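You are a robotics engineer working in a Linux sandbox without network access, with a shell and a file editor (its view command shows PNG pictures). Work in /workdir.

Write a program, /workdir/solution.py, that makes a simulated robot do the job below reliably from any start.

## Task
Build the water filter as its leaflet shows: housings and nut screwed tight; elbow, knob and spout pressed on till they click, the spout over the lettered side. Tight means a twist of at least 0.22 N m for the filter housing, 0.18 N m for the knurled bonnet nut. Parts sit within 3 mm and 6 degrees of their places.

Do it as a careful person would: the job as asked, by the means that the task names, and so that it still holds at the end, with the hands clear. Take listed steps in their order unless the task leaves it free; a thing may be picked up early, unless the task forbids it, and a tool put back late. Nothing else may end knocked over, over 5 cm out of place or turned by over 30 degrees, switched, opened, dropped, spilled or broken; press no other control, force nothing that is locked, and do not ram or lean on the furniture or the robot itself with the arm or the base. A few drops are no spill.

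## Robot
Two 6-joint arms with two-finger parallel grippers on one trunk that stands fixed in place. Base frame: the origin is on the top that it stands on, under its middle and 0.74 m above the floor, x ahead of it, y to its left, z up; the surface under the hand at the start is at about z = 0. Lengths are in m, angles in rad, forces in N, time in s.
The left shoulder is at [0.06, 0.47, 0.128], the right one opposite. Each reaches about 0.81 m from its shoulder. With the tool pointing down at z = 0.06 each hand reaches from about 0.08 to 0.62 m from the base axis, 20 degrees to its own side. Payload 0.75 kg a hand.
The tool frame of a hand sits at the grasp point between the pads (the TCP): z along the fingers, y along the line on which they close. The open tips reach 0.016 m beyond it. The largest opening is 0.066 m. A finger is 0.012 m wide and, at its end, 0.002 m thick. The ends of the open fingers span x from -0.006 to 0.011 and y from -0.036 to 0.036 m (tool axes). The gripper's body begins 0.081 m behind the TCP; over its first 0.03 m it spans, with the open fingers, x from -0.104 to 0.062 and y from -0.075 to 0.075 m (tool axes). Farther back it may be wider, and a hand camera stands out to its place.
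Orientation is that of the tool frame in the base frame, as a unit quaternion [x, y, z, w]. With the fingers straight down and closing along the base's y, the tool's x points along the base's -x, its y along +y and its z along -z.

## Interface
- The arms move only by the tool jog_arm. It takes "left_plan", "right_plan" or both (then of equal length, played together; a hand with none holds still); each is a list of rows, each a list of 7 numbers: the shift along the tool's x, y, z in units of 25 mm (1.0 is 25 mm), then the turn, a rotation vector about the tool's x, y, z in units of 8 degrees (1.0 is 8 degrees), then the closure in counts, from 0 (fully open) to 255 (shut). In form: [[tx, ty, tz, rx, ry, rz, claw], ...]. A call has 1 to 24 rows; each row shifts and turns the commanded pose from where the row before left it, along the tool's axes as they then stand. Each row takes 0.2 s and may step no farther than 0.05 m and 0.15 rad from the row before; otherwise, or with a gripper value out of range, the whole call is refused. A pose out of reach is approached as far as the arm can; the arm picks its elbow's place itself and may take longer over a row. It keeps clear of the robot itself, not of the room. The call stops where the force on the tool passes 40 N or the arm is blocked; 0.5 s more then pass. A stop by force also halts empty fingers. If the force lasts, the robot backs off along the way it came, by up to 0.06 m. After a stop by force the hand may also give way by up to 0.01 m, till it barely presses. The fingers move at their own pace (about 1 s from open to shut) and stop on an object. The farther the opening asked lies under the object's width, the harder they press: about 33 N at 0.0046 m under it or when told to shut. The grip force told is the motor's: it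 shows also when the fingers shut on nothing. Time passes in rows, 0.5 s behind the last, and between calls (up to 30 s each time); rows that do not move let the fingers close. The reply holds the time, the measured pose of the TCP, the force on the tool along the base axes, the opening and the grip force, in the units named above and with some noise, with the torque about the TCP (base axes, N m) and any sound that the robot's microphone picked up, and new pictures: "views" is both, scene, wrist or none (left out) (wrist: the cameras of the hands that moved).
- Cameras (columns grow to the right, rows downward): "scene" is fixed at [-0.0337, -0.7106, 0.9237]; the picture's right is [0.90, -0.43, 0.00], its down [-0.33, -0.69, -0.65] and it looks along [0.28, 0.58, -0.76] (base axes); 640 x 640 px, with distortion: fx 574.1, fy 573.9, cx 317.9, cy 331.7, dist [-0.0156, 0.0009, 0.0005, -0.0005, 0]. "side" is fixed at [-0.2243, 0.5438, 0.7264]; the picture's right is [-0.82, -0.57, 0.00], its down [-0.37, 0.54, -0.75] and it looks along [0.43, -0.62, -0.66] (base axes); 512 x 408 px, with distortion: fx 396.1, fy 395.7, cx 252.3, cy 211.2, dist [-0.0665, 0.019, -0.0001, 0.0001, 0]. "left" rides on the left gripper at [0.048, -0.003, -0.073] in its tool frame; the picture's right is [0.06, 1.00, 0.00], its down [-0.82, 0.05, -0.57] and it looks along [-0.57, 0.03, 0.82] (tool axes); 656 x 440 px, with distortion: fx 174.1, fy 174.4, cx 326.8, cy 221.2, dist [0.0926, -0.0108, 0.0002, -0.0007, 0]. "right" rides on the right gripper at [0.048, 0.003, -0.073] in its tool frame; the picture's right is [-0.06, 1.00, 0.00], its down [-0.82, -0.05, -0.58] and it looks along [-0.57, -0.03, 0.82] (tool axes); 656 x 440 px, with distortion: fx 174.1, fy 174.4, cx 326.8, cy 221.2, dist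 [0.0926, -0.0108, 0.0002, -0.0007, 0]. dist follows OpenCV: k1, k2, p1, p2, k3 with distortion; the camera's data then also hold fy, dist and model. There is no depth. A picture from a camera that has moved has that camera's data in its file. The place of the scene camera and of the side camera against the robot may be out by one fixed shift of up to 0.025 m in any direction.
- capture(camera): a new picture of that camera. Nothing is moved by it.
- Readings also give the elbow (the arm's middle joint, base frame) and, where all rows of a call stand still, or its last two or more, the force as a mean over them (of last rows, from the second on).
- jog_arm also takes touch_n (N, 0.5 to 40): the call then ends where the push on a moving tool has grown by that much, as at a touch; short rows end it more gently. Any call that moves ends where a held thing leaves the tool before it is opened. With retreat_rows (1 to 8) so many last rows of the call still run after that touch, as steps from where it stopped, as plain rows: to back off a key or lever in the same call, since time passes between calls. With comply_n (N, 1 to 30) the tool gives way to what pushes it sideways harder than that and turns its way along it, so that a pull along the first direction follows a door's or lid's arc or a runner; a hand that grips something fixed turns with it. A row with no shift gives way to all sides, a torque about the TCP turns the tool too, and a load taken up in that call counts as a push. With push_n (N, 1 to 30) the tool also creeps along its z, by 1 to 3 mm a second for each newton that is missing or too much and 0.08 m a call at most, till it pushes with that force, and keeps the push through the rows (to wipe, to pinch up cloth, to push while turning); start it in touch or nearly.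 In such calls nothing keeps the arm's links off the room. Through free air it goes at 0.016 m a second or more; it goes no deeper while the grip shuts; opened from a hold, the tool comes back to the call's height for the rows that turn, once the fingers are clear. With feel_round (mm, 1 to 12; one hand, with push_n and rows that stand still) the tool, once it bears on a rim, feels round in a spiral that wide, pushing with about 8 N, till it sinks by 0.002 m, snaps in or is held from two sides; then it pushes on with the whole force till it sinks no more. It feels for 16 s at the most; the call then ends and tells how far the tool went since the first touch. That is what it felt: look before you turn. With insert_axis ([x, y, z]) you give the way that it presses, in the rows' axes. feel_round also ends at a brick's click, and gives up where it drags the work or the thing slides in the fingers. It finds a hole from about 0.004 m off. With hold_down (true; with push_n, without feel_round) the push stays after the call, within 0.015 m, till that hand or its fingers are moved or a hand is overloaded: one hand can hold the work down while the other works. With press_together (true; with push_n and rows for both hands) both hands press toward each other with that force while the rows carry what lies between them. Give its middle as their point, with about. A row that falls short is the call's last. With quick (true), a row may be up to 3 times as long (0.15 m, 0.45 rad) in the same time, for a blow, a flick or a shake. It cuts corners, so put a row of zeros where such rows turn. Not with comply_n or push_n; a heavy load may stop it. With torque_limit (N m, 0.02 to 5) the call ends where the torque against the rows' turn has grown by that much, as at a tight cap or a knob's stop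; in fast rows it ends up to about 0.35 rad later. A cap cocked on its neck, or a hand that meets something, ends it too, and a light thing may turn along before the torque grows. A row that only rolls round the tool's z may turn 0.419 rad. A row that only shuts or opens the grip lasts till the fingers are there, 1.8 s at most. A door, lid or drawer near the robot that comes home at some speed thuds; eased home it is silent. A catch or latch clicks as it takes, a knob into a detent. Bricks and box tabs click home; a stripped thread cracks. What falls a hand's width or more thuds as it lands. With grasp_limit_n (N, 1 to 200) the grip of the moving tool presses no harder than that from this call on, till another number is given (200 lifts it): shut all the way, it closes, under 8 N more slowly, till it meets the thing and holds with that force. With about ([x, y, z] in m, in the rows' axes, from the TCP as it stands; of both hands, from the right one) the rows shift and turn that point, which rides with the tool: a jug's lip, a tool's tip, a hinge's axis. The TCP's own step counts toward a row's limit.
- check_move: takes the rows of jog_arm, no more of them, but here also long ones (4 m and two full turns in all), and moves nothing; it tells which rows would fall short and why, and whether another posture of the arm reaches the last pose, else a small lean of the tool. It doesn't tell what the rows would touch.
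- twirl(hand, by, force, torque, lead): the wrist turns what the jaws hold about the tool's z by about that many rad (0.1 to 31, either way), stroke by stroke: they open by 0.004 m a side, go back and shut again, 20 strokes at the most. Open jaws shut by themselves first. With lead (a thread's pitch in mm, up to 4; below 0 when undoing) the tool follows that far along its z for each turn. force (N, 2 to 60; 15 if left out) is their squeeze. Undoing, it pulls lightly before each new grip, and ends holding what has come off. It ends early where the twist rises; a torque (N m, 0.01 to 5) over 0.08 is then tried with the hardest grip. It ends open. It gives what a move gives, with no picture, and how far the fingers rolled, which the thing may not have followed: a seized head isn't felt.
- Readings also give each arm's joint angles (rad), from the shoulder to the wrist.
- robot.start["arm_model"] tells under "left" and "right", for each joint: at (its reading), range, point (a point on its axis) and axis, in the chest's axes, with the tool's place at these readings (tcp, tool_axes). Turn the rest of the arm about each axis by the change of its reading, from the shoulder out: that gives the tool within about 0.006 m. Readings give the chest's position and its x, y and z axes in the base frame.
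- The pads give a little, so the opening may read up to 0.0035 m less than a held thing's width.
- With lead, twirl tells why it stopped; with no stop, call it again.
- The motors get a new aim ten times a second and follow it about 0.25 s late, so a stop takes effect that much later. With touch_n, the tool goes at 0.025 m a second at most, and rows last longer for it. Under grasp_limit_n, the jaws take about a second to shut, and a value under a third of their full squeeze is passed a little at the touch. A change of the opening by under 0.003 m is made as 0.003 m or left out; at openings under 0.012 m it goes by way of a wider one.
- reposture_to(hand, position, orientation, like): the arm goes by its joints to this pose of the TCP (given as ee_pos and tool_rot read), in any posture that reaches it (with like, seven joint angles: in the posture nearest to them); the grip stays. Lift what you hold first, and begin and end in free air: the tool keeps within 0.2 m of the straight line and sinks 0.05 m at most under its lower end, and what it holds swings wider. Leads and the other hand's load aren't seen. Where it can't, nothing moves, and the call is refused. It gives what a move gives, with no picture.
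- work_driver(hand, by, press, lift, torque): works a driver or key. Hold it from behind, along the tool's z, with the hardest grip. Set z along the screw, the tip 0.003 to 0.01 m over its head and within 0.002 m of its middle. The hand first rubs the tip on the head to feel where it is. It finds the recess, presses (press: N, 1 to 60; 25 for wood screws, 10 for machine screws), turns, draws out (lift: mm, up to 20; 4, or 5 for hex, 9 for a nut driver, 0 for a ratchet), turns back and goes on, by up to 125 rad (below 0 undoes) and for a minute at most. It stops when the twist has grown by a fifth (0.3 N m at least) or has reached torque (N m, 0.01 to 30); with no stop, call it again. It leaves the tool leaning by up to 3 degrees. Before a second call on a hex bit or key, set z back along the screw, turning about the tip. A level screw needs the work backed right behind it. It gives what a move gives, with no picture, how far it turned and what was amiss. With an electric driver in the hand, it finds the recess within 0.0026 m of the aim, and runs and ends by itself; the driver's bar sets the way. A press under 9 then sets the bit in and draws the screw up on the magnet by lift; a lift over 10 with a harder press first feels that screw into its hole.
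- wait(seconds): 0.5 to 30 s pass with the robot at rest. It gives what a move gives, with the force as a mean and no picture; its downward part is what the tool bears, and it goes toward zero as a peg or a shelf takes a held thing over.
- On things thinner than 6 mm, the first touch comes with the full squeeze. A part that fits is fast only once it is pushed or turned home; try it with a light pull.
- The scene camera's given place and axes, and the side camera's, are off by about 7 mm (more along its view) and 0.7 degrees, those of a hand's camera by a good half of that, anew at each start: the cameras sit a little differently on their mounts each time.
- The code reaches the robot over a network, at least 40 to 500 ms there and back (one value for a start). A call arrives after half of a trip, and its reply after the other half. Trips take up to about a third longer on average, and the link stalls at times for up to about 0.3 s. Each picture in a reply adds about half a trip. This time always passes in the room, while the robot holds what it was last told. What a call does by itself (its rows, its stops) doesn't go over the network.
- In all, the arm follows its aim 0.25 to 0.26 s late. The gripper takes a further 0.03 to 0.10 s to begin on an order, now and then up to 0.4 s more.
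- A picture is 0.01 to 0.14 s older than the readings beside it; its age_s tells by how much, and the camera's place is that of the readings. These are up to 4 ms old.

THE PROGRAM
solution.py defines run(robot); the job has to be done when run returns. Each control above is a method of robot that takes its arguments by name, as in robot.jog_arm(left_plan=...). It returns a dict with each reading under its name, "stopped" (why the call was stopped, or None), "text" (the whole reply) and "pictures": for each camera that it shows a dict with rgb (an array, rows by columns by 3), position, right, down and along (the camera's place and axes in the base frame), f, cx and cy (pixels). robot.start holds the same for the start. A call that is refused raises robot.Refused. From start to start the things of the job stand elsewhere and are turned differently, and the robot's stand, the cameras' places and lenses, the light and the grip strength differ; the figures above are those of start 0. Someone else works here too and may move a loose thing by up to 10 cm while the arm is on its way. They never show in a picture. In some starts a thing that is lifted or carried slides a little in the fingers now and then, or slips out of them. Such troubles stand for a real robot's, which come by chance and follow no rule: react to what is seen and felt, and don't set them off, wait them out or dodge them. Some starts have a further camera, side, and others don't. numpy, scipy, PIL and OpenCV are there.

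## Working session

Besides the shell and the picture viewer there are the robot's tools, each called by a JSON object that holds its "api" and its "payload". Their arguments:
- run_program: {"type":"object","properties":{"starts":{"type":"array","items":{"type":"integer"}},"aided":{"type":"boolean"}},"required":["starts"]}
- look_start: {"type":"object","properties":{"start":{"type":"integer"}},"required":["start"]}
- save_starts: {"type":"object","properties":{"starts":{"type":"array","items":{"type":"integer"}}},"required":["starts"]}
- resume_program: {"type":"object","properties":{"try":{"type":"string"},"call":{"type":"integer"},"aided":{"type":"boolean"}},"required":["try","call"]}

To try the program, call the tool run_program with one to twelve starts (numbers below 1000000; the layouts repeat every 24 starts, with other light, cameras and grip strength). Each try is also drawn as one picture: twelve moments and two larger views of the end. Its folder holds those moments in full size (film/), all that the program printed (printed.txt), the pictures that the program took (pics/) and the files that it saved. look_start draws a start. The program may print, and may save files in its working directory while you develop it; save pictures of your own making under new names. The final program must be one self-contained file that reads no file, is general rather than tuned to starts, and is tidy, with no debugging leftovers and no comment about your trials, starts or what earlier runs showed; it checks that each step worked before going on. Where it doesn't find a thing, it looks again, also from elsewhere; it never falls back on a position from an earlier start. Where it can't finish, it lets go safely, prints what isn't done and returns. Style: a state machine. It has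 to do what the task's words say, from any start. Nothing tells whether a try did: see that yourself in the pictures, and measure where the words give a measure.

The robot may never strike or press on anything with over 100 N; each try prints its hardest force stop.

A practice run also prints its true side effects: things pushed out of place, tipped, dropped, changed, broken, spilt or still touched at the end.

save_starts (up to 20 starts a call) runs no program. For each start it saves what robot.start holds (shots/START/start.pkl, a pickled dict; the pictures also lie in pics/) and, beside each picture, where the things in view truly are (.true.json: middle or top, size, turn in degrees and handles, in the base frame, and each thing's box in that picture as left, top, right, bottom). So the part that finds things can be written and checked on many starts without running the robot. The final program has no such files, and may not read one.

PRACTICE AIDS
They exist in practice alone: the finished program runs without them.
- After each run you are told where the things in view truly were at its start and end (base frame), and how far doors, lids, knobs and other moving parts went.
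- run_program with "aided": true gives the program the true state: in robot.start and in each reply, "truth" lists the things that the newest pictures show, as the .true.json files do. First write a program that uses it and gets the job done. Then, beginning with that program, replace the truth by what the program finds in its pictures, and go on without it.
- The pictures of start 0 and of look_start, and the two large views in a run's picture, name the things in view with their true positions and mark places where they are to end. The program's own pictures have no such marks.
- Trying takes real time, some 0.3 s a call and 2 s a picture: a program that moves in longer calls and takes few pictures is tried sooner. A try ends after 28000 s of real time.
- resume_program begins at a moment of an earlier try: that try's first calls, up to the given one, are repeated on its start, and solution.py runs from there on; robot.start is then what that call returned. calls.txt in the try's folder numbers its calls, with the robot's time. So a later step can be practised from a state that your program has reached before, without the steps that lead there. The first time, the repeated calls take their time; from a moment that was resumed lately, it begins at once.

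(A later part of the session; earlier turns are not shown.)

```bash
cd /workdir && wc -l src/*.py && cat src/i_job.py
```

```text
    95 src/a_geometry.py
   271 src/b_shapes.py
   226 src/c_vision.py
   215 src/d_arm.py
   107 src/e_calibration.py
   155 src/f_room.py
   186 src/g_search.py
    85 src/h_steps.py
   653 src/i_job.py
  1993 total
# ------------------------------------------------------------------ the job

PATIENCE = 9    # mishaps in one step, after which the job is given up
AWKWARD = 45    # the cost over which a plan is no good
SNUG = 0.16     # N m: a twist that shows a thread to be run down
LEANS = np.array([0, -10, 10, -20, 20, -30]) * DEG
ALL_LEANS = np.arange(-150, 151, 7.5) * DEG


class Job:
    """The state machine: each state is a method that gives the next one."""

    def __init__(self, robot):
        self.robot = robot
        self.arms = [Arm(robot, "left"), Arm(robot, "right")]
        self.base = Thing("base")
        self.todo = [(step, Thing(step.kind)) for step in STEPS]
        self.room = Room(self.arms, [Thing("robot", pose()), Thing("leaflet"), self.base, Thing("rack")]
                         + [part for _, part in self.todo])
        self.views = []      # those from the lookouts, till the arms are calibrated
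        self.fitted = {}     # the parts that are in, with their places in the base's axes
        self.lost = {}       # the parts to look for, with their last places
        self.mishaps = 0
        self.step = self.part = self.plan = self.arm = None
        self.held = None     # the part's pose in the tool's axes, as measured
        self.sketch = None   # its outline as it looked when the fingers shut
        self.offset = np.zeros(3)    # how far the seat is seen to lie off its station

    def run(self):
        state = self.look_around
        state = resumed(self) or state  #D
        while state:
            try:
                checkpoint(self, state)  #D
                state = state()
            except (Trouble, self.robot.Refused, ValueError) as trouble:
                print(f"{self.step.kind if self.step else 'start'}, {state.__name__}: {trouble}"[:90])
                note("TROUBLE", traceback.format_exc() if isinstance(trouble, ValueError) else trouble)  #D
                self.mishaps += 1
                hopeless = self.mishaps - PATIENCE - 3
                state = self.recover if hopeless < 0 else self.abandon if hopeless == 0 else None
        print("Not done: " + ", ".join(step.kind for step, _ in self.todo) if self.todo else "The filter is built.")

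    # ---- what is where

    def target(self, height, angle=None):
        """The place of the part over its station."""
        station = pose([self.step.station * MM, 0, height * MM])
        return self.base.place @ station @ spun(self.plan.turn if angle is None else angle)

    def height(self, point):
        return carry(self.arm.tool(), point)[2] / MM - self.base.place[2, 3] / MM

    def stack(self):
        """The parts that are in at this step's station, from the bottom up."""
        return [part for part, seat in self.fitted.items() if abs(seat[0, 3] / MM - self.step.station) < 5]

    def clicked(self):
        return any("snap" in arm.heard for arm in self.arms)

    def place_base(self, place):
        self.base.place = place
        for part, seat in self.fitted.items():
            part.place = place @ seat

    def place_in_base(self, place):
        self.part.place, self.fitted[self.part] = place, inverse(self.base.place) @ place

    def lose(self, part):
        self.fitted.pop(part, None)
        self.lost.setdefault(part, part.place)
        part.place = None

    def track_base(self, *views):
        """Measures the base anew; if it is not about where it was, looks for it farther off."""
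        shape, last, others = self.base.shape, self.base.place, self.room.around(self.base)
        slack = (4, 4, 1, 0.15, 0.15, 2)
        turned = [raised(last, up * MM) @ spun(angle * DEG) for angle in range(-2, 3) for up in (-1.5, 1.5)]
        starts = [last] + [start for _, start in slide(views, shape, turned, grid(8 * MM, 1.33 * MM), others)[:3]]
        place = max((fit(views, shape, last, slack, others, start=start)[0] for start in starts),
                    key=lambda place: likeness(views, shape, place, others=others)[0] - 3 * norm((place - last)[:3, 3]))
        note("base moved", np.round(to_twist(inverse(last) @ place) / MM, 1), likeness(views, shape, place, others=others))  #D
        if likeness(views, shape, place, others=others)[0] > 0.2:
            return self.place_base(place)
        _, start = slide(views, shape, [last @ spun(a * DEG) for a in range(-45, 46, 3)], grid(0.12, 6 * MM), blur=3.0)[0]
        place, _ = fit(views, shape, start, slack, reaches=(6, 4, 3, 2, 2))
        if likeness(views, shape, place)[0] > 0.3:
            self.place_base(place)
        raise Trouble("the base is not where it was")

    def watch(self, view):
        """Sees that the tall loose parts which the view shows are still in their places."""
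        for _, part in self.todo[1:]:
            others = self.room.around(part)
            if part.place is not None and part.shape.radius > 0.04 and visibility(view, part.middle(), others) > 0.7:
                score, _ = slide([view], part.shape, [part.place], grid(12 * MM, 2 * MM), others)[0]
                note("watch", part.kind, round(score, 2))  #D
                if score < 0.13:
                    self.lose(part)
                    raise Trouble(f"a {part.kind} has been moved")

    def close_ups(self, part):
        views = self.room.circle(part.middle(), 0.06 + 1.3 * part.shape.radius)
        for view in views: snap(self, view, "close", part)  #D
        return views

    def study(self, part, guesses):
        """Looks at the guessed places from close by and puts the part where it is seen best, if anywhere."""
        found = [(0.28 if part.shape.colours else 0.34, None)]
        for part.place in guesses:
            views = self.close_ups(part)
            if views:
                found = ranked(found + [identify(views, part, self.room.around(part))])
            if found[0][0] > 0.4:
                break
        part.place = found[0][1]
        note("STUDY", part.kind, round(found[0][0], 2), part.place is not None and (np.round(part.middle() / MM), round(tilt(part.place) / DEG)))  #D
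        if part.place is not None and views: snap(self, views[-1], "studied", part)  #D
        return part.place is not None

    # ---- planning

    def takes(self, grips, leans):
        """The ways in which an arm can take the part."""
        part = self.part
        for arm, grip, lean in product(self.arms, grips, leans):
            gap = min((grip.width + 18) * MM, OPENING)
            for spin in np.array(grip.spins) * DEG:
                hold = grip.tool(spin, lean)
                cost = self.room.effort(arm, part.place @ hold, 0.035, gap, part)
                cost += 3 * abs(np.sin(spin)) * (part.kind == "gasket")    # its rest leaves room at the sides
                if cost < AWKWARD and fits_hand(part.shape, hold, gap):
                    yield Plan(cost, arm, grip, spin, lean)

    def seatings(self, takes):
        """Completes each take with the best way into the seat."""
        bottom = max(self.step.seat, self.step.lowest)

        @lru_cache(None)
        def effort(arm, grip, spin, lean):
            end = self.target(bottom, 0) @ grip.tool(spin, lean)
            cost = self.room.effort(arm, end, (self.step.clear + 14 - bottom) * MM, (grip.width + 6) * MM, self.part)
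            return cost + abs(lean / DEG - grip.lean) / 12 - abs(end[:3, 1] @ self.base.place[:3, 0])

        for take in takes:
            spins = np.array(take.grip.spins) * DEG if self.part.shape.round else [take.spin]
            cost, spin = min((effort(take.arm, take.grip, spin, take.lean), spin) for spin in spins)
            yield replace(take, cost=take.cost + cost, turn=spin - take.spin)

    def set_downs(self, takes):
        """Completes the best takes with a free spot where the part is stood up or, if it has a peg, laid handily."""
        part, shape = self.part, self.part.shape
        spots = list(self.room.free_spots(part, part.middle(), self.target(0, 0)[:3, 3]))
        for take in sorted(takes, key=lambda take: take.cost + abs(take.lean) / (8 * DEG))[:12]:
            gap, plans = (take.grip.width + 12) * MM, []
            leans = {np.clip(take.lean + side * 90 * DEG * bool(shape.peg), -most, most)
                     for side in (-1, 1) for most in np.arange(22.5, 61, 7.5) * DEG}
            for (rank, spot), yaw, lean in product(enumerate(spots), np.arange(0, 360, 45) * DEG, leans):
                rest = pose(axes=pointing(yaw, lean) @ take.hold()[:3, :3].T) @ pose(-shape.middle)
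                rest = pose(spot - Z * carry(rest, shape.hull)[:, 2].min()) @ rest
                cost = take.cost + rank / 2 + self.room.effort(take.arm, rest @ take.hold(), 0.035, gap, part)
                if shape.peg:
                    again = rest @ take.grip.tool(take.spin, np.clip(take.lean, -45 * DEG, 45 * DEG))
                    cost += 10 * abs(rest[2, 2]) + min(self.room.effort(take.arm, again, 0.035, gap, part), 12)
                else:
                    cost += min(tilt(rest) / (2 * DEG), 8 + tilt(rest) / (8 * DEG))
                plans.append(replace(take, cost=cost, rest=rest))
            yield min(plans, key=lambda plan: plan.cost)

    def adopt(self, plans, most):
        """Takes up the best plan that the robot's body allows; after mishaps, chance has a say."""
        chance = np.random.default_rng(self.mishaps)
        for plan in sorted(plans, key=lambda plan: plan.cost + max(self.mishaps - 1, 0) * chance.random()):
            if plan.cost < most:
                self.use(plan.arm)
                end = self.target(self.step.entry, plan.turn) if plan.rest is None else plan.rest
                if plan.arm.can_go(self.part.place @ plan.hold()) and plan.arm.can_go(end @ plan.hold()):
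                    self.plan = plan
                    note("PLAN", self.step.kind, plan.arm.name, round(plan.cost, 1), "tips", plan.grip.tips, "lean", round(plan.lean / DEG), "yaws", round(heading(-self.part.place @ plan.hold()) / DEG), round(heading(-end @ plan.hold()) / DEG), "rest", plan.rest is not None and (np.round(end[:3, 3] / MM), round(tilt(end) / DEG)))  #D
                    return True
        return False

    def sweep(self):
        """The arm, the lean and the run of the hand's turns that give the best stroke on a thread."""
        grip, spins, sweeps = self.plan.grip, np.arange(720, 0, -7.5) * DEG, []
        for arm, lean in product(self.arms, np.array([0, 15, -15, 20, -20, 25, -25, 30, -30, 35, -35]) * DEG):
            tools = [self.part.place @ grip.tool(spin, lean) for spin in spins[:48]]
            way = [arm.joints_for(tool) for tool in tools]
            free = self.room.clearance(arm, way, (grip.width + 10) * MM, self.stack(), alone=True)
            good = np.tile((free > 8 * MM) & [arm.reaches(tool) for tool in tools], 2)
            for first, last in np.flatnonzero(np.diff(np.r_[False, good, False])).reshape(-1, 2):
                strain = max(ramp(arm.overreach(tool), -0.1, 0) for tool in (tools * 2)[first:last])
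                merit = min(last - first, 14) - abs(lean) / (4 * DEG) - 2 * strain
                sweeps.append((merit, arm, lean, spins[first:last][:40]))
        return max(sweeps, key=lambda sweep: sweep[0])[1:]

    # ---- motions

    def use(self, arm):
        self.arm = arm
        self.room.make_way(arm)

    def hover(self, tool, gap):
        """Takes the empty hand to a pose and looks."""
        self.arm.set_opening(gap * MM)
        return self.room.travel(self.arm, tool, rest=1, look=True)

    def carry_to(self, place):
        """Takes the held part to a place and looks."""
        load = carry(self.held, self.part.shape.hull[::2])
        return self.room.travel(self.arm, place @ inverse(self.held), [self.part], load, rest=1, look=True)

    def headroom(self, tool):
        """How far the tool has to rise for its fingertips to pass over the part."""
        return carry(self.part.place, self.part.shape.hull)[:, 2].max() - carry(tool, Z * FINGERTIP)[2]

    def lift(self):
        """Lifts the held part, and all the way out if it is at its station."""
        foot, rise = self.held[:3, 3], 0.03
        if norm((carry(self.arm.tool(), foot) - self.target(0)[:3, 3])[:2]) < 0.03:
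            rise = max((self.step.clear + 15 - self.height(foot)) * MM, 5 * MM)
        self.arm.move(self.arm.above(self.arm.tool(), rise))

    def let_go(self):
        self.arm.set_opening(self.arm.gap + 9 * MM)
        self.held = None
        self.arm.follow([self.arm.joints], push=0.1, rest=1)

    def withdraw(self):
        self.arm.move(self.arm.above(self.arm.tool(), max(self.headroom(self.arm.tool()) + 0.015, 0.025)))
        self.arm.set_opening(OPENING)

    def creep(self, point, goal):
        """Lowers a point of the tool onto the goal by small steps that mend the aim; gives how far off it ends."""
        for _ in range(6):
            error = goal - carry(self.arm.tool(), point)
            note("  creep", np.round(error / MM, 1))  #D
            if error[2] > -1.2 * MM and norm(error[:2]) < 1.5 * MM:
                break
            self.arm.nudge(point, np.clip(error[:2], -0.01, 0.01), [np.clip(-0.9 * error[2], 0, 6 * MM)])
        return norm(goal - carry(self.arm.tool(), point))

    def sink(self, point, bottom, force, line=None):
        """Lowers a point of the tool till it is that low, something snaps or the push has grown to the force.

        It is steered along the upright line through the given point, if there is one.
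        """
        arm, push, stalled = self.arm, 0.1, False
        for _ in range(30):
            before = self.height(point)
            note("  sink", np.round(carry(inverse(self.target(0, 0)) @ arm.tool(), point) / MM, 1), push, arm.force, arm.torque)  #D
            push += 4 * stalled
            if before < bottom + 0.3 or self.clicked() or stalled and (push > 1.5 * force or arm.force[2] > force):
                break
            stride = 0.4 if stalled else min(before - bottom + 0.3, 2.5 if force < 10 else 4)
            aside = np.zeros(2) if line is None else (line - carry(arm.tool(), point))[:2]
            try:
                arm.nudge(point, aside * (not stalled), [stride * MM], push=push)
            except Blocked:
                return before
            stalled = before - self.height(point) < 0.6
        return self.height(point)

    def peck(self, foot, centre):
        """Hops the part from where it bears on the rim to the next likeliest spot, till it sinks."""
        arm, start = self.arm, self.arm.joints
        first = landed = carry(arm.tool(), foot)
        ahead, across, _ = turn(Z * heading(arm.tool())).T
        error = np.clip(self.height(foot) - self.step.entry, -2, 2) * MM    # it lies along the camera's line of sight
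< truncated lines 281-381 >
...r self.mishaps >= PATIENCE:
            return self.finish
        if self.base.place is None:
            return self.look_around
        self.step, self.part = step, part = self.todo[0]
        if part.place is None:
            self.lose(part)
        if self.lost:
            return self.search
        *aside, height = (inverse(self.target(0, 0)) @ part.place)[:3, 3] / MM
        highest = step.entry + 3 if step.torque else step.caught + 1 if step.press and self.mishaps < 3 else step.seat + 3
        if self.plan and norm(aside) < 4 and tilt(part.place) < 10 * DEG and height < highest:
            self.plan = replace(self.plan, grip=GRIPS[step.kind][0]) if step.torque else self.plan
            self.place_in_base(self.target(max(height, step.seat)))
            return self.fasten
        return self.choose_grip if part.shape.round else self.scrutinise

    def search(self):
        """Looks for a lost part from high over its last place, then from all the lookouts."""
        part = max(self.lost, key=lambda part: part.shape.radius)
        last = self.lost.pop(part)
        if last is not None:
            views = self.room.circle(last[:3, 3] * [1, 1, 0], 0.2, TALLEST)
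            if self.study(part, guesses(views, part, self.room.around()) + [last]):
                return self.choose
        if not self.study(part, guesses(self.room.tour(), part, self.room.around())) and part is self.part:
            raise Trouble("it is nowhere to be seen")
        return self.choose

    def scrutinise(self):
        """Measures from close by how the part stands or lies."""
        last = self.part.place
        if not self.study(self.part, [last]):
            self.part.place = last
            raise Trouble("it is not where it was")
        return self.choose_grip

    def choose_grip(self):
        """Picks the arm and the grip; a part that cannot go straight to its seat is first put elsewhere."""
        grips, peg, standing = GRIPS[self.step.kind], self.part.shape.peg, tilt(self.part.place) < 15 * DEG
        if standing and self.adopt(self.seatings(self.takes(grips[:1], LEANS)), AWKWARD / 2):
            return self.approach
        takes = list(self.takes(grips if standing or peg else grips[1:] or grips, ALL_LEANS))
        direct = [take for take in takes if peg or take.grip is grips[0]]
        if self.adopt(self.seatings(direct), AWKWARD) or self.adopt(self.set_downs(takes), 1.5 * AWKWARD):
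            return self.approach
        raise Trouble("no hand can take it where it is")

    def approach(self):
        """Comes down round the part, measuring it on the way."""
        arm, part, grip, hold = self.arm, self.part, self.plan.grip, self.plan.hold()
        rise, others = max(self.headroom(part.place @ hold) + 0.02, 0.035), self.room.around(part)
        slack = (5, 5, 0.4, 0.1, 0.1, 0.1) if part.shape.round and tilt(part.place) < DEG else (5, 5, 0.7, 2, 2, 5)
        view = self.hover(arm.above(part.place @ hold, rise), grip.width + 26)
        _, start = slide([view], part.shape, [part.place], grid(12 * MM, MM), others)[0]
        place, _ = fit([view], part.shape, part.place, slack, others, start=start)
        note("part moved", np.round(to_twist(inverse(part.place) @ place) / MM, 1), likeness([view], part.shape, place, others=others))  #D
        part.place = place
        snap(self, view, "hover")  #D
        if likeness([view], part.shape, place, others=others)[0] < 0.22:
            raise Trouble("it is not where it was")
        if not self.mishaps:
            self.watch(view)
        arm.set_opening((grip.width + (9 if part.kind == "gasket" else 16)) * MM)
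        arm.move(arm.above(part.place @ hold, rise - 0.01))
        arm.follow([arm.nearest(arm.above(part.place @ hold, up)) for up in np.arange(8 * MM, rise - 0.012, 8 * MM)[::-1]])
        self.creep(Z * FINGERTIP, carry(part.place @ hold, Z * FINGERTIP))
        view = arm.look()
        part.place, _ = fit([view], part.shape, place, slack, others)
        note("part moved", np.round(to_twist(inverse(place) @ part.place) / MM, 1), likeness([view], part.shape, part.place, others=others)); snap(self, view, "at")  #D
        if likeness([view], part.shape, part.place, others=others)[0] < 0.12:
            raise Trouble("it is not between the fingers")
        if self.creep(Z * FINGERTIP, carry(part.place @ hold, Z * FINGERTIP)) > 5 * MM:
            raise Trouble("the hand does not get there")
        return self.grasp

    def grasp(self):
        """Shuts the fingers, notes how the part sits in them and lifts it."""
        arm, part = self.arm, self.part
        arm.set_opening(0)
        view = arm.send([], rest=2, look=True, grasp_limit_n=self.step.squeeze)
        note("gap", arm.gap)  #D
        if not self.plan.grip.fills(arm.gap):
            raise Trouble("the fingers did not close on it")
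        self.held = inverse(arm.tool()) @ part.place
        note("pinch", np.round(carry(self.held @ self.plan.hold(), PINCH) / MM, 1), "gap", arm.gap)  #D
        self.held[1, 3] -= carry(self.held @ self.plan.hold(), PINCH)[1]
        if part.kind == "gasket":
            turns = [Y * a + Z * b for a in range(-15, 16, 5) for b in range(-12, 13, 3)]
            self.held = self.swung(view, part.shape, turns, grid(2 * MM, MM, X, Z), (3, 0.4, 3, 2, 8, 6))[1]
        part.place = arm.tool() @ self.held
        self.sketch = sketch(view, part.shape, part.place)
        snap(self, view, "shut")  #D
        self.lift()
        return self.bring if self.plan.rest is None else self.set_down

    def set_down(self):
        """Puts the held part on a free spot of the table."""
        arm, rest, hull = self.arm, self.plan.rest, self.part.shape.hull
        view = self.carry_to(raised(rest, 0.025))
        if self.plan.grip.fills(view.gap):
            self.check_hold(view)
        snap(self, view, "down")  #D
        arm.move(raised(rest, 9 * MM) @ inverse(self.held), 4 * MM)
        self.sink(carry(self.held, hull[carry(rest, hull)[:, 2].argmin()]), -6, 2)
        self.part.place = arm.tool() @ self.held
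        self.let_go()
        self.withdraw()
        self.mishaps += 1
        self.lose(self.part)
        return self.choose

    def bring(self):
        """Carries the part over its seat and measures both once more."""
        arm, step = self.arm, self.step
        view = self.carry_to(self.target(step.clear + 22))
        self.check_hold(view)
        self.track_base(view)
        snap(self, view, "over")  #D
        self.offset = np.zeros(3)
        if step.kind == "stopper":    # the cartridge under it has play on its spigot
            host = self.stack()[-1]
            seen = fit([view], host.shape, host.place, (1.5, 1.5, 0.3, 0.3, 0.3, 0.1), self.room.around(host))[0]
            self.offset = carry(seen - host.place, Z * 0.085) * [1, 1, 0]
            note("host", self.offset / MM)  #D
        arm.move(self.target(step.clear + 11) @ inverse(self.held), 4 * MM)
        if step.clear > step.entry:
            self.creep(self.held[:3, 3], self.target(step.clear + 2)[:3, 3])
            arm.move(self.target(min(step.entry + 11, step.clear)) @ inverse(self.held))
        view = arm.look()
        self.check_hold(view)
        self.track_base(view)
        snap(self, view, "near")  #D
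        return self.insert

    def insert(self):
        """Feels the part into the mouth of its seat and pushes it down."""
        step, foot = self.step, self.held[:3, 3]
        centre = line = self.target(step.entry + 2)[:3, 3] + self.offset
        self.creep(foot, centre)
        while self.sink(foot, step.caught - 0.6, 2, line) > step.caught and not self.clicked():
            self.peck(foot, centre)
            line = None
        if not self.clicked() and self.check_hold(self.arm.look()) > 3.5 * MM:
            raise Trouble("it has given way in the fingers")
        off = carry(self.arm.tool(), foot) - centre
        if norm(off[:2]) > 3 * MM:    # it has tipped: the mouth holds its foot while the hand rights it
            self.arm.nudge(foot, unit(off[:2]) * 2 * MM - off[:2], [0], push=1)
        self.sink(foot, step.lowest or step.seat - 6, step.force)
        note("  end", np.round(self.height(foot), 1), self.arm.force, self.arm.torque)  #D
        return self.rock if step.clicks and not step.press and not self.clicked() else self.release

    def rock(self):
        """Pushes a part that has jammed from a little to each side, till it clicks."""
        foot, centre = self.held[:3, 3], self.target(0)[:3, 3]
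        for aside in np.array([0 * X, X, Y, -X, -Y]) * 2.5 * MM:
            self.arm.nudge(foot, (centre + aside - carry(self.arm.tool(), foot))[:2], [0, 0], push=2)
            self.sink(foot, self.step.seat - 6, self.step.force)
            if self.clicked():
                return self.release
        raise Trouble("it does not click")

    def release(self):
        self.place_in_base(self.target(max(self.height(self.held[:3, 3]), self.step.seat)))
        self.let_go()
        self.withdraw()
        view = self.arm.look()
        self.track_base(view)
        snap(self, view, "free")  #D
        return self.fasten

    def fasten(self):
        if self.step.torque:
            return self.screw
        return self.press if self.step.press and not self.clicked() else self.inspect

    def press(self):
        """Presses the part home, from a second side if once is not enough."""
        step, turns, height = self.step, [], np.inf
        while len(turns) < 2 and not self.clicked() and (step.clicks or height > step.seat + 2):
            reached, yaw = self.press_once(turns)
            turns, height = turns + [yaw], min(height, reached)
        if not self.clicked() and (step.clicks or abs(height - step.seat) > 4):
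            raise Trouble("it does not go home")
        return self.inspect

    def screw(self):
        """Runs the part down its thread with a light grip, then tightens it degree by degree."""
        step, part, grip = self.step, self.part, self.plan.grip
        self.place_in_base(self.target((self.fitted[part][2, 3] / MM + step.seat) / 2))    # half way down its thread
        arm, lean, spins = self.sweep()
        note("SWEEP", arm.name, lean / DEG, len(spins))  #D
        self.use(arm)
        holds, twist = [grip.tool(spin, lean) for spin in spins], 0
        self.track_base(self.hover(raised(part.place @ holds[0], 0.03), grip.width + 12))
        arm.move(raised(part.place @ holds[0], 6 * MM))
        for _ in range(int(5 * 2 * np.pi / np.ptp(spins)) + 2):
            if twist < SNUG:
                twist = self.stroke(np.array_split(spins[1:], len(spins) // 7 + 1), lean, 20, SNUG)
            else:
                twist = self.stroke(spins[0] - np.arange(1, 11)[:, None] * DEG, lean, 200, step.torque + 0.2)
                if twist > step.torque + 0.08:
                    arm.move(raised(arm.tool(), 0.04))
                    return self.inspect
            reached = np.argmin([norm(to_twist(inverse(part.place @ hold) @ arm.tool())) for hold in holds])
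            back = [arm.nearest(raised(part.place @ hold, 4 * MM)) for hold in holds[reached::-1]]
            self.track_base(arm.follow(back, rest=1, look=True))
        raise Trouble("it does not get tight")

    def inspect(self):
        """Sees that the part is down in its seat and points the right way."""
        step, part = self.step, self.part
        self.place_in_base(self.target(step.seat))
        self.arm.set_opening(OPENING)
        views = [] if part.shape.round and step.kind != "check valve" and not self.mishaps else self.close_ups(part)
        views = views or [self.arm.look()]
        self.track_base(*views)
        seat, others = part.place, self.room.around(part)
        places = [raised(seat, up * MM) @ spun(angle * DEG) for up in np.arange(0, step.entry - step.seat + 3, 1.5)
                  for angle in ([0] if part.shape.round else range(-24, 25, 4))]
        _, start = slide(views, part.shape, places, grid(MM, MM), others)[0]
        place, _ = fit(views, part.shape, seat, (0.7, 0.7, 10, 1, 1, 10), others, start=start)
        score, (_, _, up, _, _, angle) = likeness(views, part.shape, place, others=others)[0], to_twist(inverse(seat) @ place)
        note("INSPECT", step.kind, round(score, 2), np.round(to_twist(inverse(seat) @ place) / np.repeat([MM, DEG], 3), 1), "at seat", likeness(views, part.shape, seat, others=others)); snap(self, views[-1], "after")  #D
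        if score < 0.12 and step.kind != "check valve":
            raise Trouble("it is not seen in its seat")
        sure = score > max(0.25, 1.3 * likeness(views, part.shape, seat, others=others)[0])
        if sure and up > 5 * MM and not step.press and not self.clicked():
            raise Trouble("it is not down in its seat")
        if not part.shape.round and abs(angle) > (3 + self.mishaps / 2) * DEG:
            self.place_in_base(seat @ spun(angle))
            return self.align
        self.todo.pop(0)
        self.plan, self.mishaps = None, 0
        for arm in self.arms:
            arm.heard = ""
        return self.choose

    def align(self):
        """Takes the part in its seat once more and turns it to point the right way."""
        plan, part = self.plan, self.part
        self.mishaps += 1
        self.use(plan.arm)
        tool = part.place @ plan.hold()
        self.track_base(self.hover(raised(tool, self.headroom(tool) + 0.02), plan.grip.width + 16))
        self.arm.move(raised(part.place @ plan.hold(), 6 * MM))
        self.stroke(plan.spin - np.linspace(0, heading(self.fitted[part]), 5)[1:, None], plan.lean, 200, 0.3)
        self.withdraw()
        return self.inspect if self.mishaps < PATIENCE else self.finish

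    def recover(self):
        """After a mishap: tries again with a part that is still held, else draws back and looks for it."""
        if self.held is not None:
            self.arm.send([], rest=2)
            self.part.place = self.arm.tool() @ self.held
            if self.clicked():
                return self.release
            if self.arm.gap > 2.5 * MM:
                self.lift()
                firm = self.plan.grip.fills(self.arm.gap) and self.plan.rest is None
                if firm and self.mishaps % 4 and self.mishaps < PATIENCE:
                    return self.bring
                self.plan = next(self.set_downs([self.plan]))
                return self.set_down
        for self.arm in sorted(self.arms, key=lambda arm: arm is self.arm):
            self.let_go()
            self.arm.rise()
        if self.part:
            self.lose(self.part)
        return self.choose

    def finish(self):
        for arm in sorted(self.arms, key=lambda arm: arm.tool()[2, 3]):
            self.room.park(arm)

    def abandon(self):
        """The last resort when even drawing back fails."""
        for arm in self.arms:
            arm.set_opening(OPENING)
            arm.send([], rest=1)


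def run(robot):
    Job(robot).run()
```

```bash
cd /workdir && cat src/d_arm.py src/h_steps.py
```

```text
# -------------------------------------------------------------------- arms

UPPER_ARM, FOREARM, HAND = np.array([0.05955, 0, 0.3]), 0.3, 0.19973
STRETCH = 0.597                                            # the farthest the wrist is sent from the shoulder
LOWEST = np.array([-3.0, -1.75, 0.25, -1.5, -1.8, -3.02])
HIGHEST = np.array([3.0, 1.2, 3.03, 1.5, 2.17, 3.02])
STEERING = np.array([0.25, 0, 0, 1, 1, 0])                 # each joint's share in small sideways steps
LEARNING = np.array([0.3, 0.4, 0.4, 0.2, 0.25, 0.25])      # how much of a joint's miss goes into the next aim
STIFFNESS = np.array([120, 265, 260, 100, 100, 20])        # N m per rad
ERROR_SPREAD = np.array([25, 20, 20, 45, 40, 60, 3, 3, 7, 7, 7, 7, 3, 3, 2, 4, 4, 4]) * 0.001
OPENING = 0.066
FINGERTIP = 0.016
PINCH = np.array([0.002, 0, 0.013])                        # where the pads bear, in the tool's axes


class Trouble(Exception):
    """A step did not go as planned."""


class Blocked(Trouble):
    """The tool met more force than the robot allows."""


class Arm:
    """One arm: its kinematics, the errors of its readings and its moves."""

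    def __init__(self, robot, name):
        self.robot, self.name = robot, name
        self.side = 1 if name == "left" else -1
        self.shoulder = np.array([0.06, 0.47 * self.side, 0.128])
        self.errors = np.zeros(18)    # joint offsets, twist of the camera's mount, twist of the stand
        self.balance = np.ones(3, np.float32)    # gains that undo the camera's colour cast
        self.read(robot.start)
        self.aim = raised(self.forward(self.joints), 6.5 * MM)    # the commanded pose, under which the arm hangs
        if norm(to_twist(inverse(self.aim) @ pose(axes=pointing(0)))[3:]) < 3 * DEG:
            self.aim[:3, :3] = pointing(0)
        self.trim = np.zeros(6)       # what the last moves have shown the aim to lack
        self.claw = 0.0
        self.heard = ""

    def read(self, reply):
        axes = Rotation.from_quat(reply[self.name + "_tool_rot"]).as_matrix()
        self.joints = self.backward(pose(reply[self.name + "_ee_pos"], axes))
        self.gap = reply[self.name + "_finger_gap"]
        self.squeeze = reply[self.name + "_finger_force"]
        self.force = np.array(reply[self.name + "_wrist_force"])
        self.torque = np.array(reply[self.name + "_wrist_torque"])

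    def links(self, joints):
        """Elbow, wrist and tool pose for these joint angles, as the readings have them."""
        axes = turn(Z * joints[0]) @ turn(Y * joints[1])
        elbow = self.shoulder + axes @ UPPER_ARM
        axes = axes @ turn(Y * joints[2])
        wrist = elbow + axes[:, 2] * FOREARM
        axes = axes @ turn(Z * joints[3]) @ turn(Y * joints[4]) @ turn(Z * joints[5])
        return elbow, wrist, pose(wrist + axes[:, 2] * HAND, axes)

    def forward(self, joints):
        return self.links(joints)[2]

    def backward(self, tool):
        """The joint angles of a tool pose, as the readings have it."""
        wrist = tool[:3, 3] - tool[:3, 2] * HAND - self.shoulder
        upper, crook = norm(UPPER_ARM), np.arctan2(UPPER_ARM[0], UPPER_ARM[2])
        bend = np.arccos(np.clip((wrist @ wrist - upper ** 2 - FOREARM ** 2) / (2 * upper * FOREARM), -1, 1))
        waist = np.arctan2(wrist[1], wrist[0])
        lift = (np.arctan2(norm(wrist[:2]), wrist[2]) - crook
                - np.arctan2(FOREARM * np.sin(bend), upper + FOREARM * np.cos(bend)))
        rest = (turn(Z * waist) @ turn(Y * (lift + bend + crook))).T @ tool[:3, :3]
        sign = 1 if rest[0, 2] >= 0 else -1
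        return np.array([waist, lift, bend + crook, np.arctan2(sign * rest[1, 2], sign * rest[0, 2]),
                         sign * np.arccos(np.clip(rest[2, 2], -1, 1)),
                         np.arctan2(sign * rest[2, 1], -sign * rest[2, 0])])

    def tool(self, joints=None):
        """Where the tool truly is at these readings."""
        joints = self.joints if joints is None else joints
        return from_twist(self.errors[12:]) @ self.forward(joints + self.errors[:6])

    def overreach(self, tool):
        return norm(tool[:3, 3] - tool[:3, 2] * HAND - self.shoulder) - STRETCH

    def crowding(self, joints):
        """How far the hand reaches into the space that the robot keeps free round its shoulder."""
        points = carry(self.forward(joints), np.outer((0, -0.05, -0.1), Z))
        return ((0.127, 0.136, 0.136) - norm(points - self.shoulder + Z * 0.058)).max()

    def joints_for(self, tool):
        joints = self.backward(inverse(from_twist(self.errors[12:])) @ tool) - self.errors[:6]
        joints[5] = wrap(joints[5])
        return joints

    def reaches(self, tool):
        joints = self.joints_for(tool)
        return self.overreach(tool) <= 0 and (joints >= LOWEST).all() and (joints <= HIGHEST).all()

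    def nearest(self, tool):
        """Joint angles for the pose; where it is out of reach, for one nearer the shoulder."""
        inward = unit((self.shoulder - tool[:3, 3]) * [1, 1, 0])
        for _ in range(30):
            if self.overreach(tool) <= 0:
                break
            tool = pose(inward * (self.overreach(tool) + 0.2 * MM)) @ tool
        return np.clip(self.joints_for(tool), LOWEST, HIGHEST)

    def line(self, start, end, step):
        """Joint angles along the straight way between two tool poses."""
        twist = to_twist(inverse(start) @ end)
        count = int(max(norm(twist[:3]) / step, norm(twist[3:]) / 0.1)) + 1
        return [self.nearest(start @ from_twist(twist * (k + 1) / count)) for k in range(count)]

    def between(self, start, end):
        """Joint angles from one posture to another, a row's length apart."""
        count = 1
        while True:
            way = list(np.linspace(start, end, count + 1))
            tools = [self.forward(joints) for joints in way]
            steps = np.array([to_twist(inverse(a) @ b) for a, b in zip(tools, tools[1:])])
            excess = max(norm(steps[:, :3]).max() / 0.03, norm(steps[:, 3:]).max() / 0.115)
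            if excess <= 1:
                return way[1:]
            count = max(count + 1, int(count * excess))

    def rows(self, aims):
        """The plan that leads from the commanded pose through these."""
        steps = [to_twist(inverse(a) @ b) / np.repeat([0.025, 8 * DEG], 3) for a, b in zip([self.aim] + aims, aims)]
        return {self.name + "_plan": [step.tolist() + [self.claw] for step in steps]}

    def above(self, tool, height):
        """The pose that much higher; close by the shoulder it also draws back from that, across the grip."""
        outward, across = (tool[:3, 3] - self.shoulder) * [1, 1, 0], np.cross(tool[:3, 1], Z)
        back = across @ unit(outward) * np.clip(0.138 - norm(outward), 0, 0.7 * height)
        return pose(Z * height + across * back) @ tool

    def barred(self, way):
        """Asks the robot which postures of the way its own body rules out; gives their numbers."""
        answer = self.robot.check_move(**self.rows([self.forward(q - self.softness(q)[0]) for q in way]))["text"]
        if "short" in answer: note("CHECK", answer[:140])  #D
        return [int(row) for row in re.findall(r"\d+", answer.split("(")[0])]

    def can_go(self, tool):
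        """Whether the robot's body lets the arm come down to the pose, with a little to spare."""
        way = list(np.linspace(self.joints, self.nearest(self.above(tool, 0.12)), 8))
        way += [self.nearest(self.above(tool, height)) for height in (0.06, 0.035, 0.015)]
        way += [self.nearest(pose(shift) @ tool) for shift in grid(2 * MM, 2 * MM)[::2]]
        return all(row <= 8 for row in self.barred(way))

    def send(self, aims, rest=0, look=False, **options):
        """Plays tool poses as rows; gives the view at their end if it is to look."""
        aims = list(aims) + [aims[-1] if aims else self.aim] * rest
        while aims:
            batch, aims = aims[:24], aims[24:]
            if look and not aims:
                options["views"] = "wrist"
            reply = self.robot.jog_arm(**self.rows(batch), **options)
            self.read(reply)
            self.heard += reply.get("heard") or ""
            stopped, short = reply["stopped"], "out of reach" in reply["text"]
            self.aim = self.forward(self.joints) if stopped or short else batch[-1]
            if stopped:
                raise (Blocked if "force" in stopped else Trouble)(stopped)
            if short and (aims or norm(to_twist(inverse(self.aim) @ batch[-1])) > 0.08):
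                raise Trouble("the arm does not get there")
        return View(reply["pictures"][self.name], self) if look else None

    def levers(self, joints, point):
        """How a point of the tool moves with each joint."""
        places = np.array([carry(self.tool(joints + step), point) for step in np.eye(7, 6) * 1e-5])
        return (places[:6] - places[6]).T / 1e-5

    def softness(self, joints):
        """How far each joint sags under the arm's weight, and how far friction holds it back."""
        elbow, wrist, tool = self.links(joints)
        outward = turn(Z * joints[0])[:, 0]
        elbow, wrist, hand = (np.array([elbow, wrist, (wrist + tool[:3, 3]) / 2]) - self.shoulder) @ outward
        load = 0.3 * elbow + 0.2 * wrist + 0.5 * hand
        return (np.array([0, 47 * load, 22 * (hand - elbow), 0, 60 * (hand - wrist), 0]) * 0.001,
                np.array([2, 2 + 32 * abs(load), 7.2, 2, 3.8, 2.5]) * 0.001)

    def follow(self, way, push=0, **options):
        """Goes through joint angles, aiming ahead by sag, friction and a downward push in N."""
        aims, at = [], self.joints
        for joints in way:
            moving = np.sign(joints - at) * (abs(joints - at) > 0.0003)
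            sag, friction = self.softness(joints)
            windup = self.levers(joints, Z * FINGERTIP)[2] * push / STIFFNESS if push else 0
            aims.append(joints - sag + moving * friction - windup + self.trim)
            at = joints
        aims = self.between(self.backward(self.aim), aims[0]) + aims[1:]
        view = self.send([self.forward(joints) for joints in aims], **options)
        if not push:
            self.trim = np.clip(self.trim + LEARNING * np.clip(at - self.joints, -0.015, 0.015), -0.025, 0.025)
        return view

    def move(self, tool, step=8 * MM, **options):
        return self.follow(self.line(self.tool(), tool, step), **options)

    def nudge(self, point, aside, depths, start=None, **options):
        """Takes a point of the tool through these depths, steering it by the wrist, whose joints stick least."""
        tool = self.forward(self.joints if start is None else start)
        way = [self.backward(raised(tool, -depth)) for depth in depths]
        steering = STEERING * (np.linalg.pinv(self.levers(way[-1], point)[:2] * STEERING) @ aside)
        return self.follow([joints + steering for joints in way], **options)

    def set_opening(self, gap):
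        """The opening that the fingers take during the next move."""
        self.claw = float(np.clip(255 * (1 - gap / OPENING), 0, 255))

    def rise(self):
        """Goes straight up, above all that stands on the table."""
        start = self.tool()
        self.follow([self.nearest(self.above(start, up)) for up in np.arange(0, max(0.21 - start[2, 3], 0.01), 0.015)])

    def look(self):
        return self.send([], rest=1, look=True)
# -------------------------------------------------------------- the leaflet


@dataclass
class Step:
    """How one part goes in. Heights are those of its foot over the table, in MM."""

    kind: str
    station: float       # its place along the base
    clear: float         # from here down it has to go straight
    entry: float         # here it meets the mouth of its seat
    caught: float        # from here down it is surely in
    seat: float
    squeeze: float       # N
    force: float = 12    # N, with which it is set in
    lowest: float = 0    # where it is let go because the fingers cannot follow
    press: tuple = ()    # the fingers' gap and their height over its foot when they press it home
    clicks: bool = False
    torque: float = 0    # N m


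@dataclass(frozen=True)
class Grip:
    """Where the fingers take a part, in MM."""

    tips: float                        # the fingertips' height over its foot
    width: float                       # between the fingers
    aside: float = 0                   # how far from its axis they meet
    spins: tuple = range(0, 360, 15)   # the turns that the hand may have on it, in degrees
    lean: float = 0                    # the hand's lean that suits it best, in degrees

    def tool(self, spin, lean):
        """The tool's pose in the part's axes."""
        axes = pointing(0, lean)
        pads = [0, self.aside * MM, (self.tips + 3 * abs(np.cos(lean)) + 6 * abs(np.sin(lean))) * MM]
        return spun(spin) @ pose(pads - axes @ PINCH, axes)

    def fills(self, gap):
        return abs(gap / MM - self.width) < 1.2 + 0.05 * self.width


@dataclass
class Plan:
    """One way to take a part and to put it in or down."""

    cost: float
    arm: Arm
    grip: Grip
    spin: float                # of the hand on the part
    lean: float
    turn: float = 0.0          # of the part in its seat
    rest: np.ndarray = None    # where it is set down, if it cannot go straight to its seat

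    def hold(self):
        return self.grip.tool(self.spin, self.lean)


STEPS = [
    Step("check valve", INLET, 54, 54, 52, 30, 12, force=5, lowest=49),
    Step("elbow", INLET, 54, 54, 50, 43, 30, force=26, press=(3, 35), clicks=True),
    *[Step("gasket", x, 56, 45, 47, 30, 10, force=3, lowest=44.5, press=(51, 5)) for x in (SEDIMENT, CARBON)],
    Step("sediment cartridge", SEDIMENT, 56, 56, 50, 44, 20),
    Step("carbon cartridge", CARBON, 56, 56, 50, 44, 20),
    *[Step("stopper", x, 129, 129, 126.5, 120, 25, press=(3, 22)) for x in (SEDIMENT, CARBON)],
    *[Step("housing", x, 142, 44, 42.7, 35, 33, force=8, torque=0.22) for x in (CARBON, SEDIMENT)],
    Step("valve core", TAP, 52, 52, 49, 30, 33, lowest=41.5, press=(0, 46)),
    Step("bonnet nut", TAP, 76, 66, 51, 43.5, 33, force=6, torque=0.18),
    Step("knob", TAP, 76, 76, 73.5, 66, 30, force=26, press=(12, 23), clicks=True),
    Step("collar", OUTLET, 46, 46, 42, 30, 25, force=8),
    Step("spout", OUTLET, 46, 46, 43.3, 32, 33, force=32, clicks=True),
]
GRIPS = {    # the first one is for a part that stands, the others are for one that has fallen over
    "check valve": [Grip(5.3, 10.7), Grip(0.5, 10.7)],
    "elbow": [Grip(17, 16.6, 0, (0, 180)), Grip(20, 32.3, 7.7, (90,)), Grip(20, 32.3, -7.7, (-90,))],
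    "gasket": [Grip(0, 4.3, 26.7)],
    "sediment cartridge": [Grip(72, 32.5), Grip(36, 32.5)],
    "carbon cartridge": [Grip(72, 32.5), Grip(36, 32.5)],
    "stopper": [Grip(13.5, 12.7), Grip(4, 24.7)],
    "housing": [Grip(119, 36.6), Grip(64, 56.5)],
    "valve core": [Grip(12, 14.6), Grip(8, 14.6), Grip(1.5, 14.6)],
    "bonnet nut": [Grip(2.5, 32.8), Grip(0.5, 32.8)],
    "knob": [Grip(12, 29), Grip(10, 29)],
    "collar": [Grip(4, 33), Grip(2, 33)],
    "spout": [Grip(39.5, 9.9, 0, (-90, -86, -94, -82, -98), -20), Grip(21.5, 16.7), Grip(39.5, 9.9)],
}
```

```bash
cd /workdir && sed -n 272,385p src/i_job.py
```

```text
        for index in range(24):
            odds *= 1 - 0.95 * np.exp(-(norm((spots - landed)[:, :2]) / (1.1 * MM)) ** 2)
            spot = spots[odds.argmax()]
            arm.nudge(foot, (spot - first)[:2] + lag, np.array([-2, -3.5, -1, 1, 2.5]) * MM, start, push=0.1)
            landed = carry(arm.tool(), foot)
            note("  peck", *[np.round(carry(inverse(self.target(0, 0)), p) / MM, 1) for p in (spot, landed)], arm.force)  #D
            if first[2] - landed[2] > MM:
                return
            lag = np.clip(lag + (spot - landed)[:2] / min(index + 1.3, 3), -4 * MM, 4 * MM)
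        raise Trouble("it does not go in")

    def swung(self, view, shape, turns, shifts, slack):
        """Fits the held part anew, trying it turned and shifted in the fingers; gives the gain and its pose there."""
        tool, still = view.tool(), np.zeros((1, 3))
        place, pinch = tool @ self.held, tool @ pose(PINCH)
        whole = match(view, shape, place, still)[1, 0]

        def merit(moved):
            edges, length = match(view, shape, moved, still)[:2, 0]
            change = to_twist(inverse(pinch) @ moved @ inverse(place) @ pinch) / np.repeat([MM, DEG], 3)
            return edges / (max(length, whole) + 5) - 0.04 * norm(change / slack)

        turned = [pinch @ pose(axes=turn(vector * DEG)) @ inverse(pinch) @ place for vector in turns]
        starts = sorted((start for _, start in slide([view], shape, turned, shifts @ tool[:3, :3].T)), key=merit)
        best = max((fit([view], shape, place, slack, frame=pinch, start=start)[0] for start in starts[-3:]), key=merit)
        note("hold", np.round(to_twist(inverse(pinch) @ best @ inverse(place) @ pinch) / np.repeat([MM, DEG], 3), 1), np.round([merit(place), merit(best)], 2), "gap", view.gap)  #D
        return merit(best) - merit(place), inverse(tool) @ best

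    def check_hold(self, view):
        """Sees whether the part has slid in the fingers; gives how far its foot has gone."""
        if not self.plan.grip.fills(view.gap):
            raise Trouble("it is no longer held as it was taken")
        turns, shifts, before = np.outer(range(-24, 25, 2), Y), np.outer(range(-6, 11), Z * MM), self.held
        gain, held = self.swung(view, self.sketch, turns, shifts, (1.5, 0.4, 4, 1, 8, 1.5))
        if gain > 0.05:
            note("SLID")  #D
            self.held = held
        self.part.place = view.tool() @ self.held
        return norm((self.held - before)[:3, 3])

    def press_once(self, avoid):
        """Presses on the part with the fingertips; gives the height at which it sits and the hand's turn."""
        step, (gap, top) = self.step, self.step.press
        face, choices = carry(self.part.place, Z * top * MM), []
        for arm, lean, yaw in product(self.arms, LEANS, np.arange(0, 360, 30) * DEG):
            point = np.array([(3.5 - 6 * np.sign(lean) * (gap > 0)) * MM, 0, FINGERTIP])    # where the tips touch
            tool = pose(face, pointing(yaw, lean)) @ pose(-point)
            cost = abs(lean) / (5 * DEG) + sum(4 * np.cos(yaw - other) ** 2 for other in avoid) + (arm is not self.arm)
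            choices.append((cost + self.room.effort(arm, raised(tool, -0.01), 0.03, gap * MM, self.part), arm, tool, point))
        cost, arm, tool, point = min(choices, key=lambda choice: choice[0])
        note("PRESS", arm.name, round(cost, 1), round(np.arcsin(tool[2, 0]) / DEG))  #D
        self.use(arm)
        self.track_base(self.hover(raised(tool, 0.018), gap))
        face = carry(self.part.place, Z * top * MM)
        arm.move(pose(face + Z * 8 * MM, tool[:3, :3]) @ pose(-point), 4 * MM)
        self.creep(point, face + Z * 2 * MM)
        height = self.sink(point, step.seat + top - 5, 30, face) - top
        note("  pressed", round(height, 1), arm.force)  #D
        arm.move(raised(arm.tool(), 0.025))
        return height, heading(tool)

    def twist(self, spins, lean):
        """Turns the gripped part on its axis, bearing down lightly; gives the twist at the end."""
        arm, tools = self.arm, [self.part.place @ self.plan.grip.tool(spin, lean) for spin in spins]
        level = carry(arm.tool() - tools[0], PINCH)[2]
        arm.follow([arm.nearest(raised(tool, level)) for tool in tools], push=3)
        note("  turn", round(spins[-1] / DEG), np.round(carry(inverse(self.target(0, 0)) @ arm.tool(), PINCH) / MM, 1), "T", round(-arm.torque @ arm.tool()[:3, 2], 2), arm.force, arm.gap, arm.squeeze)  #D
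        return -arm.torque @ arm.tool()[:3, 2]

    def stroke(self, stages, lean, squeeze, limit):
        """Grips, turns by stages till the twist reaches the limit and lets go; gives the greatest twist."""
        arm, most = self.arm, 0
        self.creep(PINCH, carry(self.part.place @ self.plan.grip.tool(stages[0][0], lean), PINCH))
        arm.set_opening(0)
        arm.send([], rest=1, grasp_limit_n=squeeze)
        if not self.plan.grip.fills(arm.gap):
            raise Trouble("the fingers did not close on it")
        for spins in stages:
            most = max(most, self.twist(spins, lean))
            if most > limit:
                break
        self.let_go()
        return most

    # ---- states

    def look_around(self):
        """Calibrates the arms and finds the things."""
        self.views += self.room.tour()
        self.place_base(calibrate(self.arms, self.views))
        note("errors", *[np.round(arm.errors / MM, 1) for arm in self.arms], to_twist(self.base.place))  #D
        survey(self.room, self.views)
        self.lost = {part: None for _, part in self.todo if part.place is None}
        self.views, self.mishaps = [], 0
        return self.choose

    def choose(self):
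        """Decides what comes next for the first step that is not done."""
        if not self.todo or self.mishaps >= PATIENCE:
            return self.finish
        if self.base.place is None:
            return self.look_around
        self.step, self.part = step, part = self.todo[0]
        if part.place is None:
            self.lose(part)
        if self.lost:
            return self.search
        *aside, height = (inverse(self.target(0, 0)) @ part.place)[:3, 3] / MM
        highest = step.entry + 3 if step.torque else step.caught + 1 if step.press and self.mishaps < 3 else step.seat + 3
        if self.plan and norm(aside) < 4 and tilt(part.place) < 10 * DEG and height < highest:
            self.plan = replace(self.plan, grip=GRIPS[step.kind][0]) if step.torque else self.plan
            self.place_in_base(self.target(max(height, step.seat)))
            return self.fasten
        return self.choose_grip if part.shape.round else self.scrutinise
```

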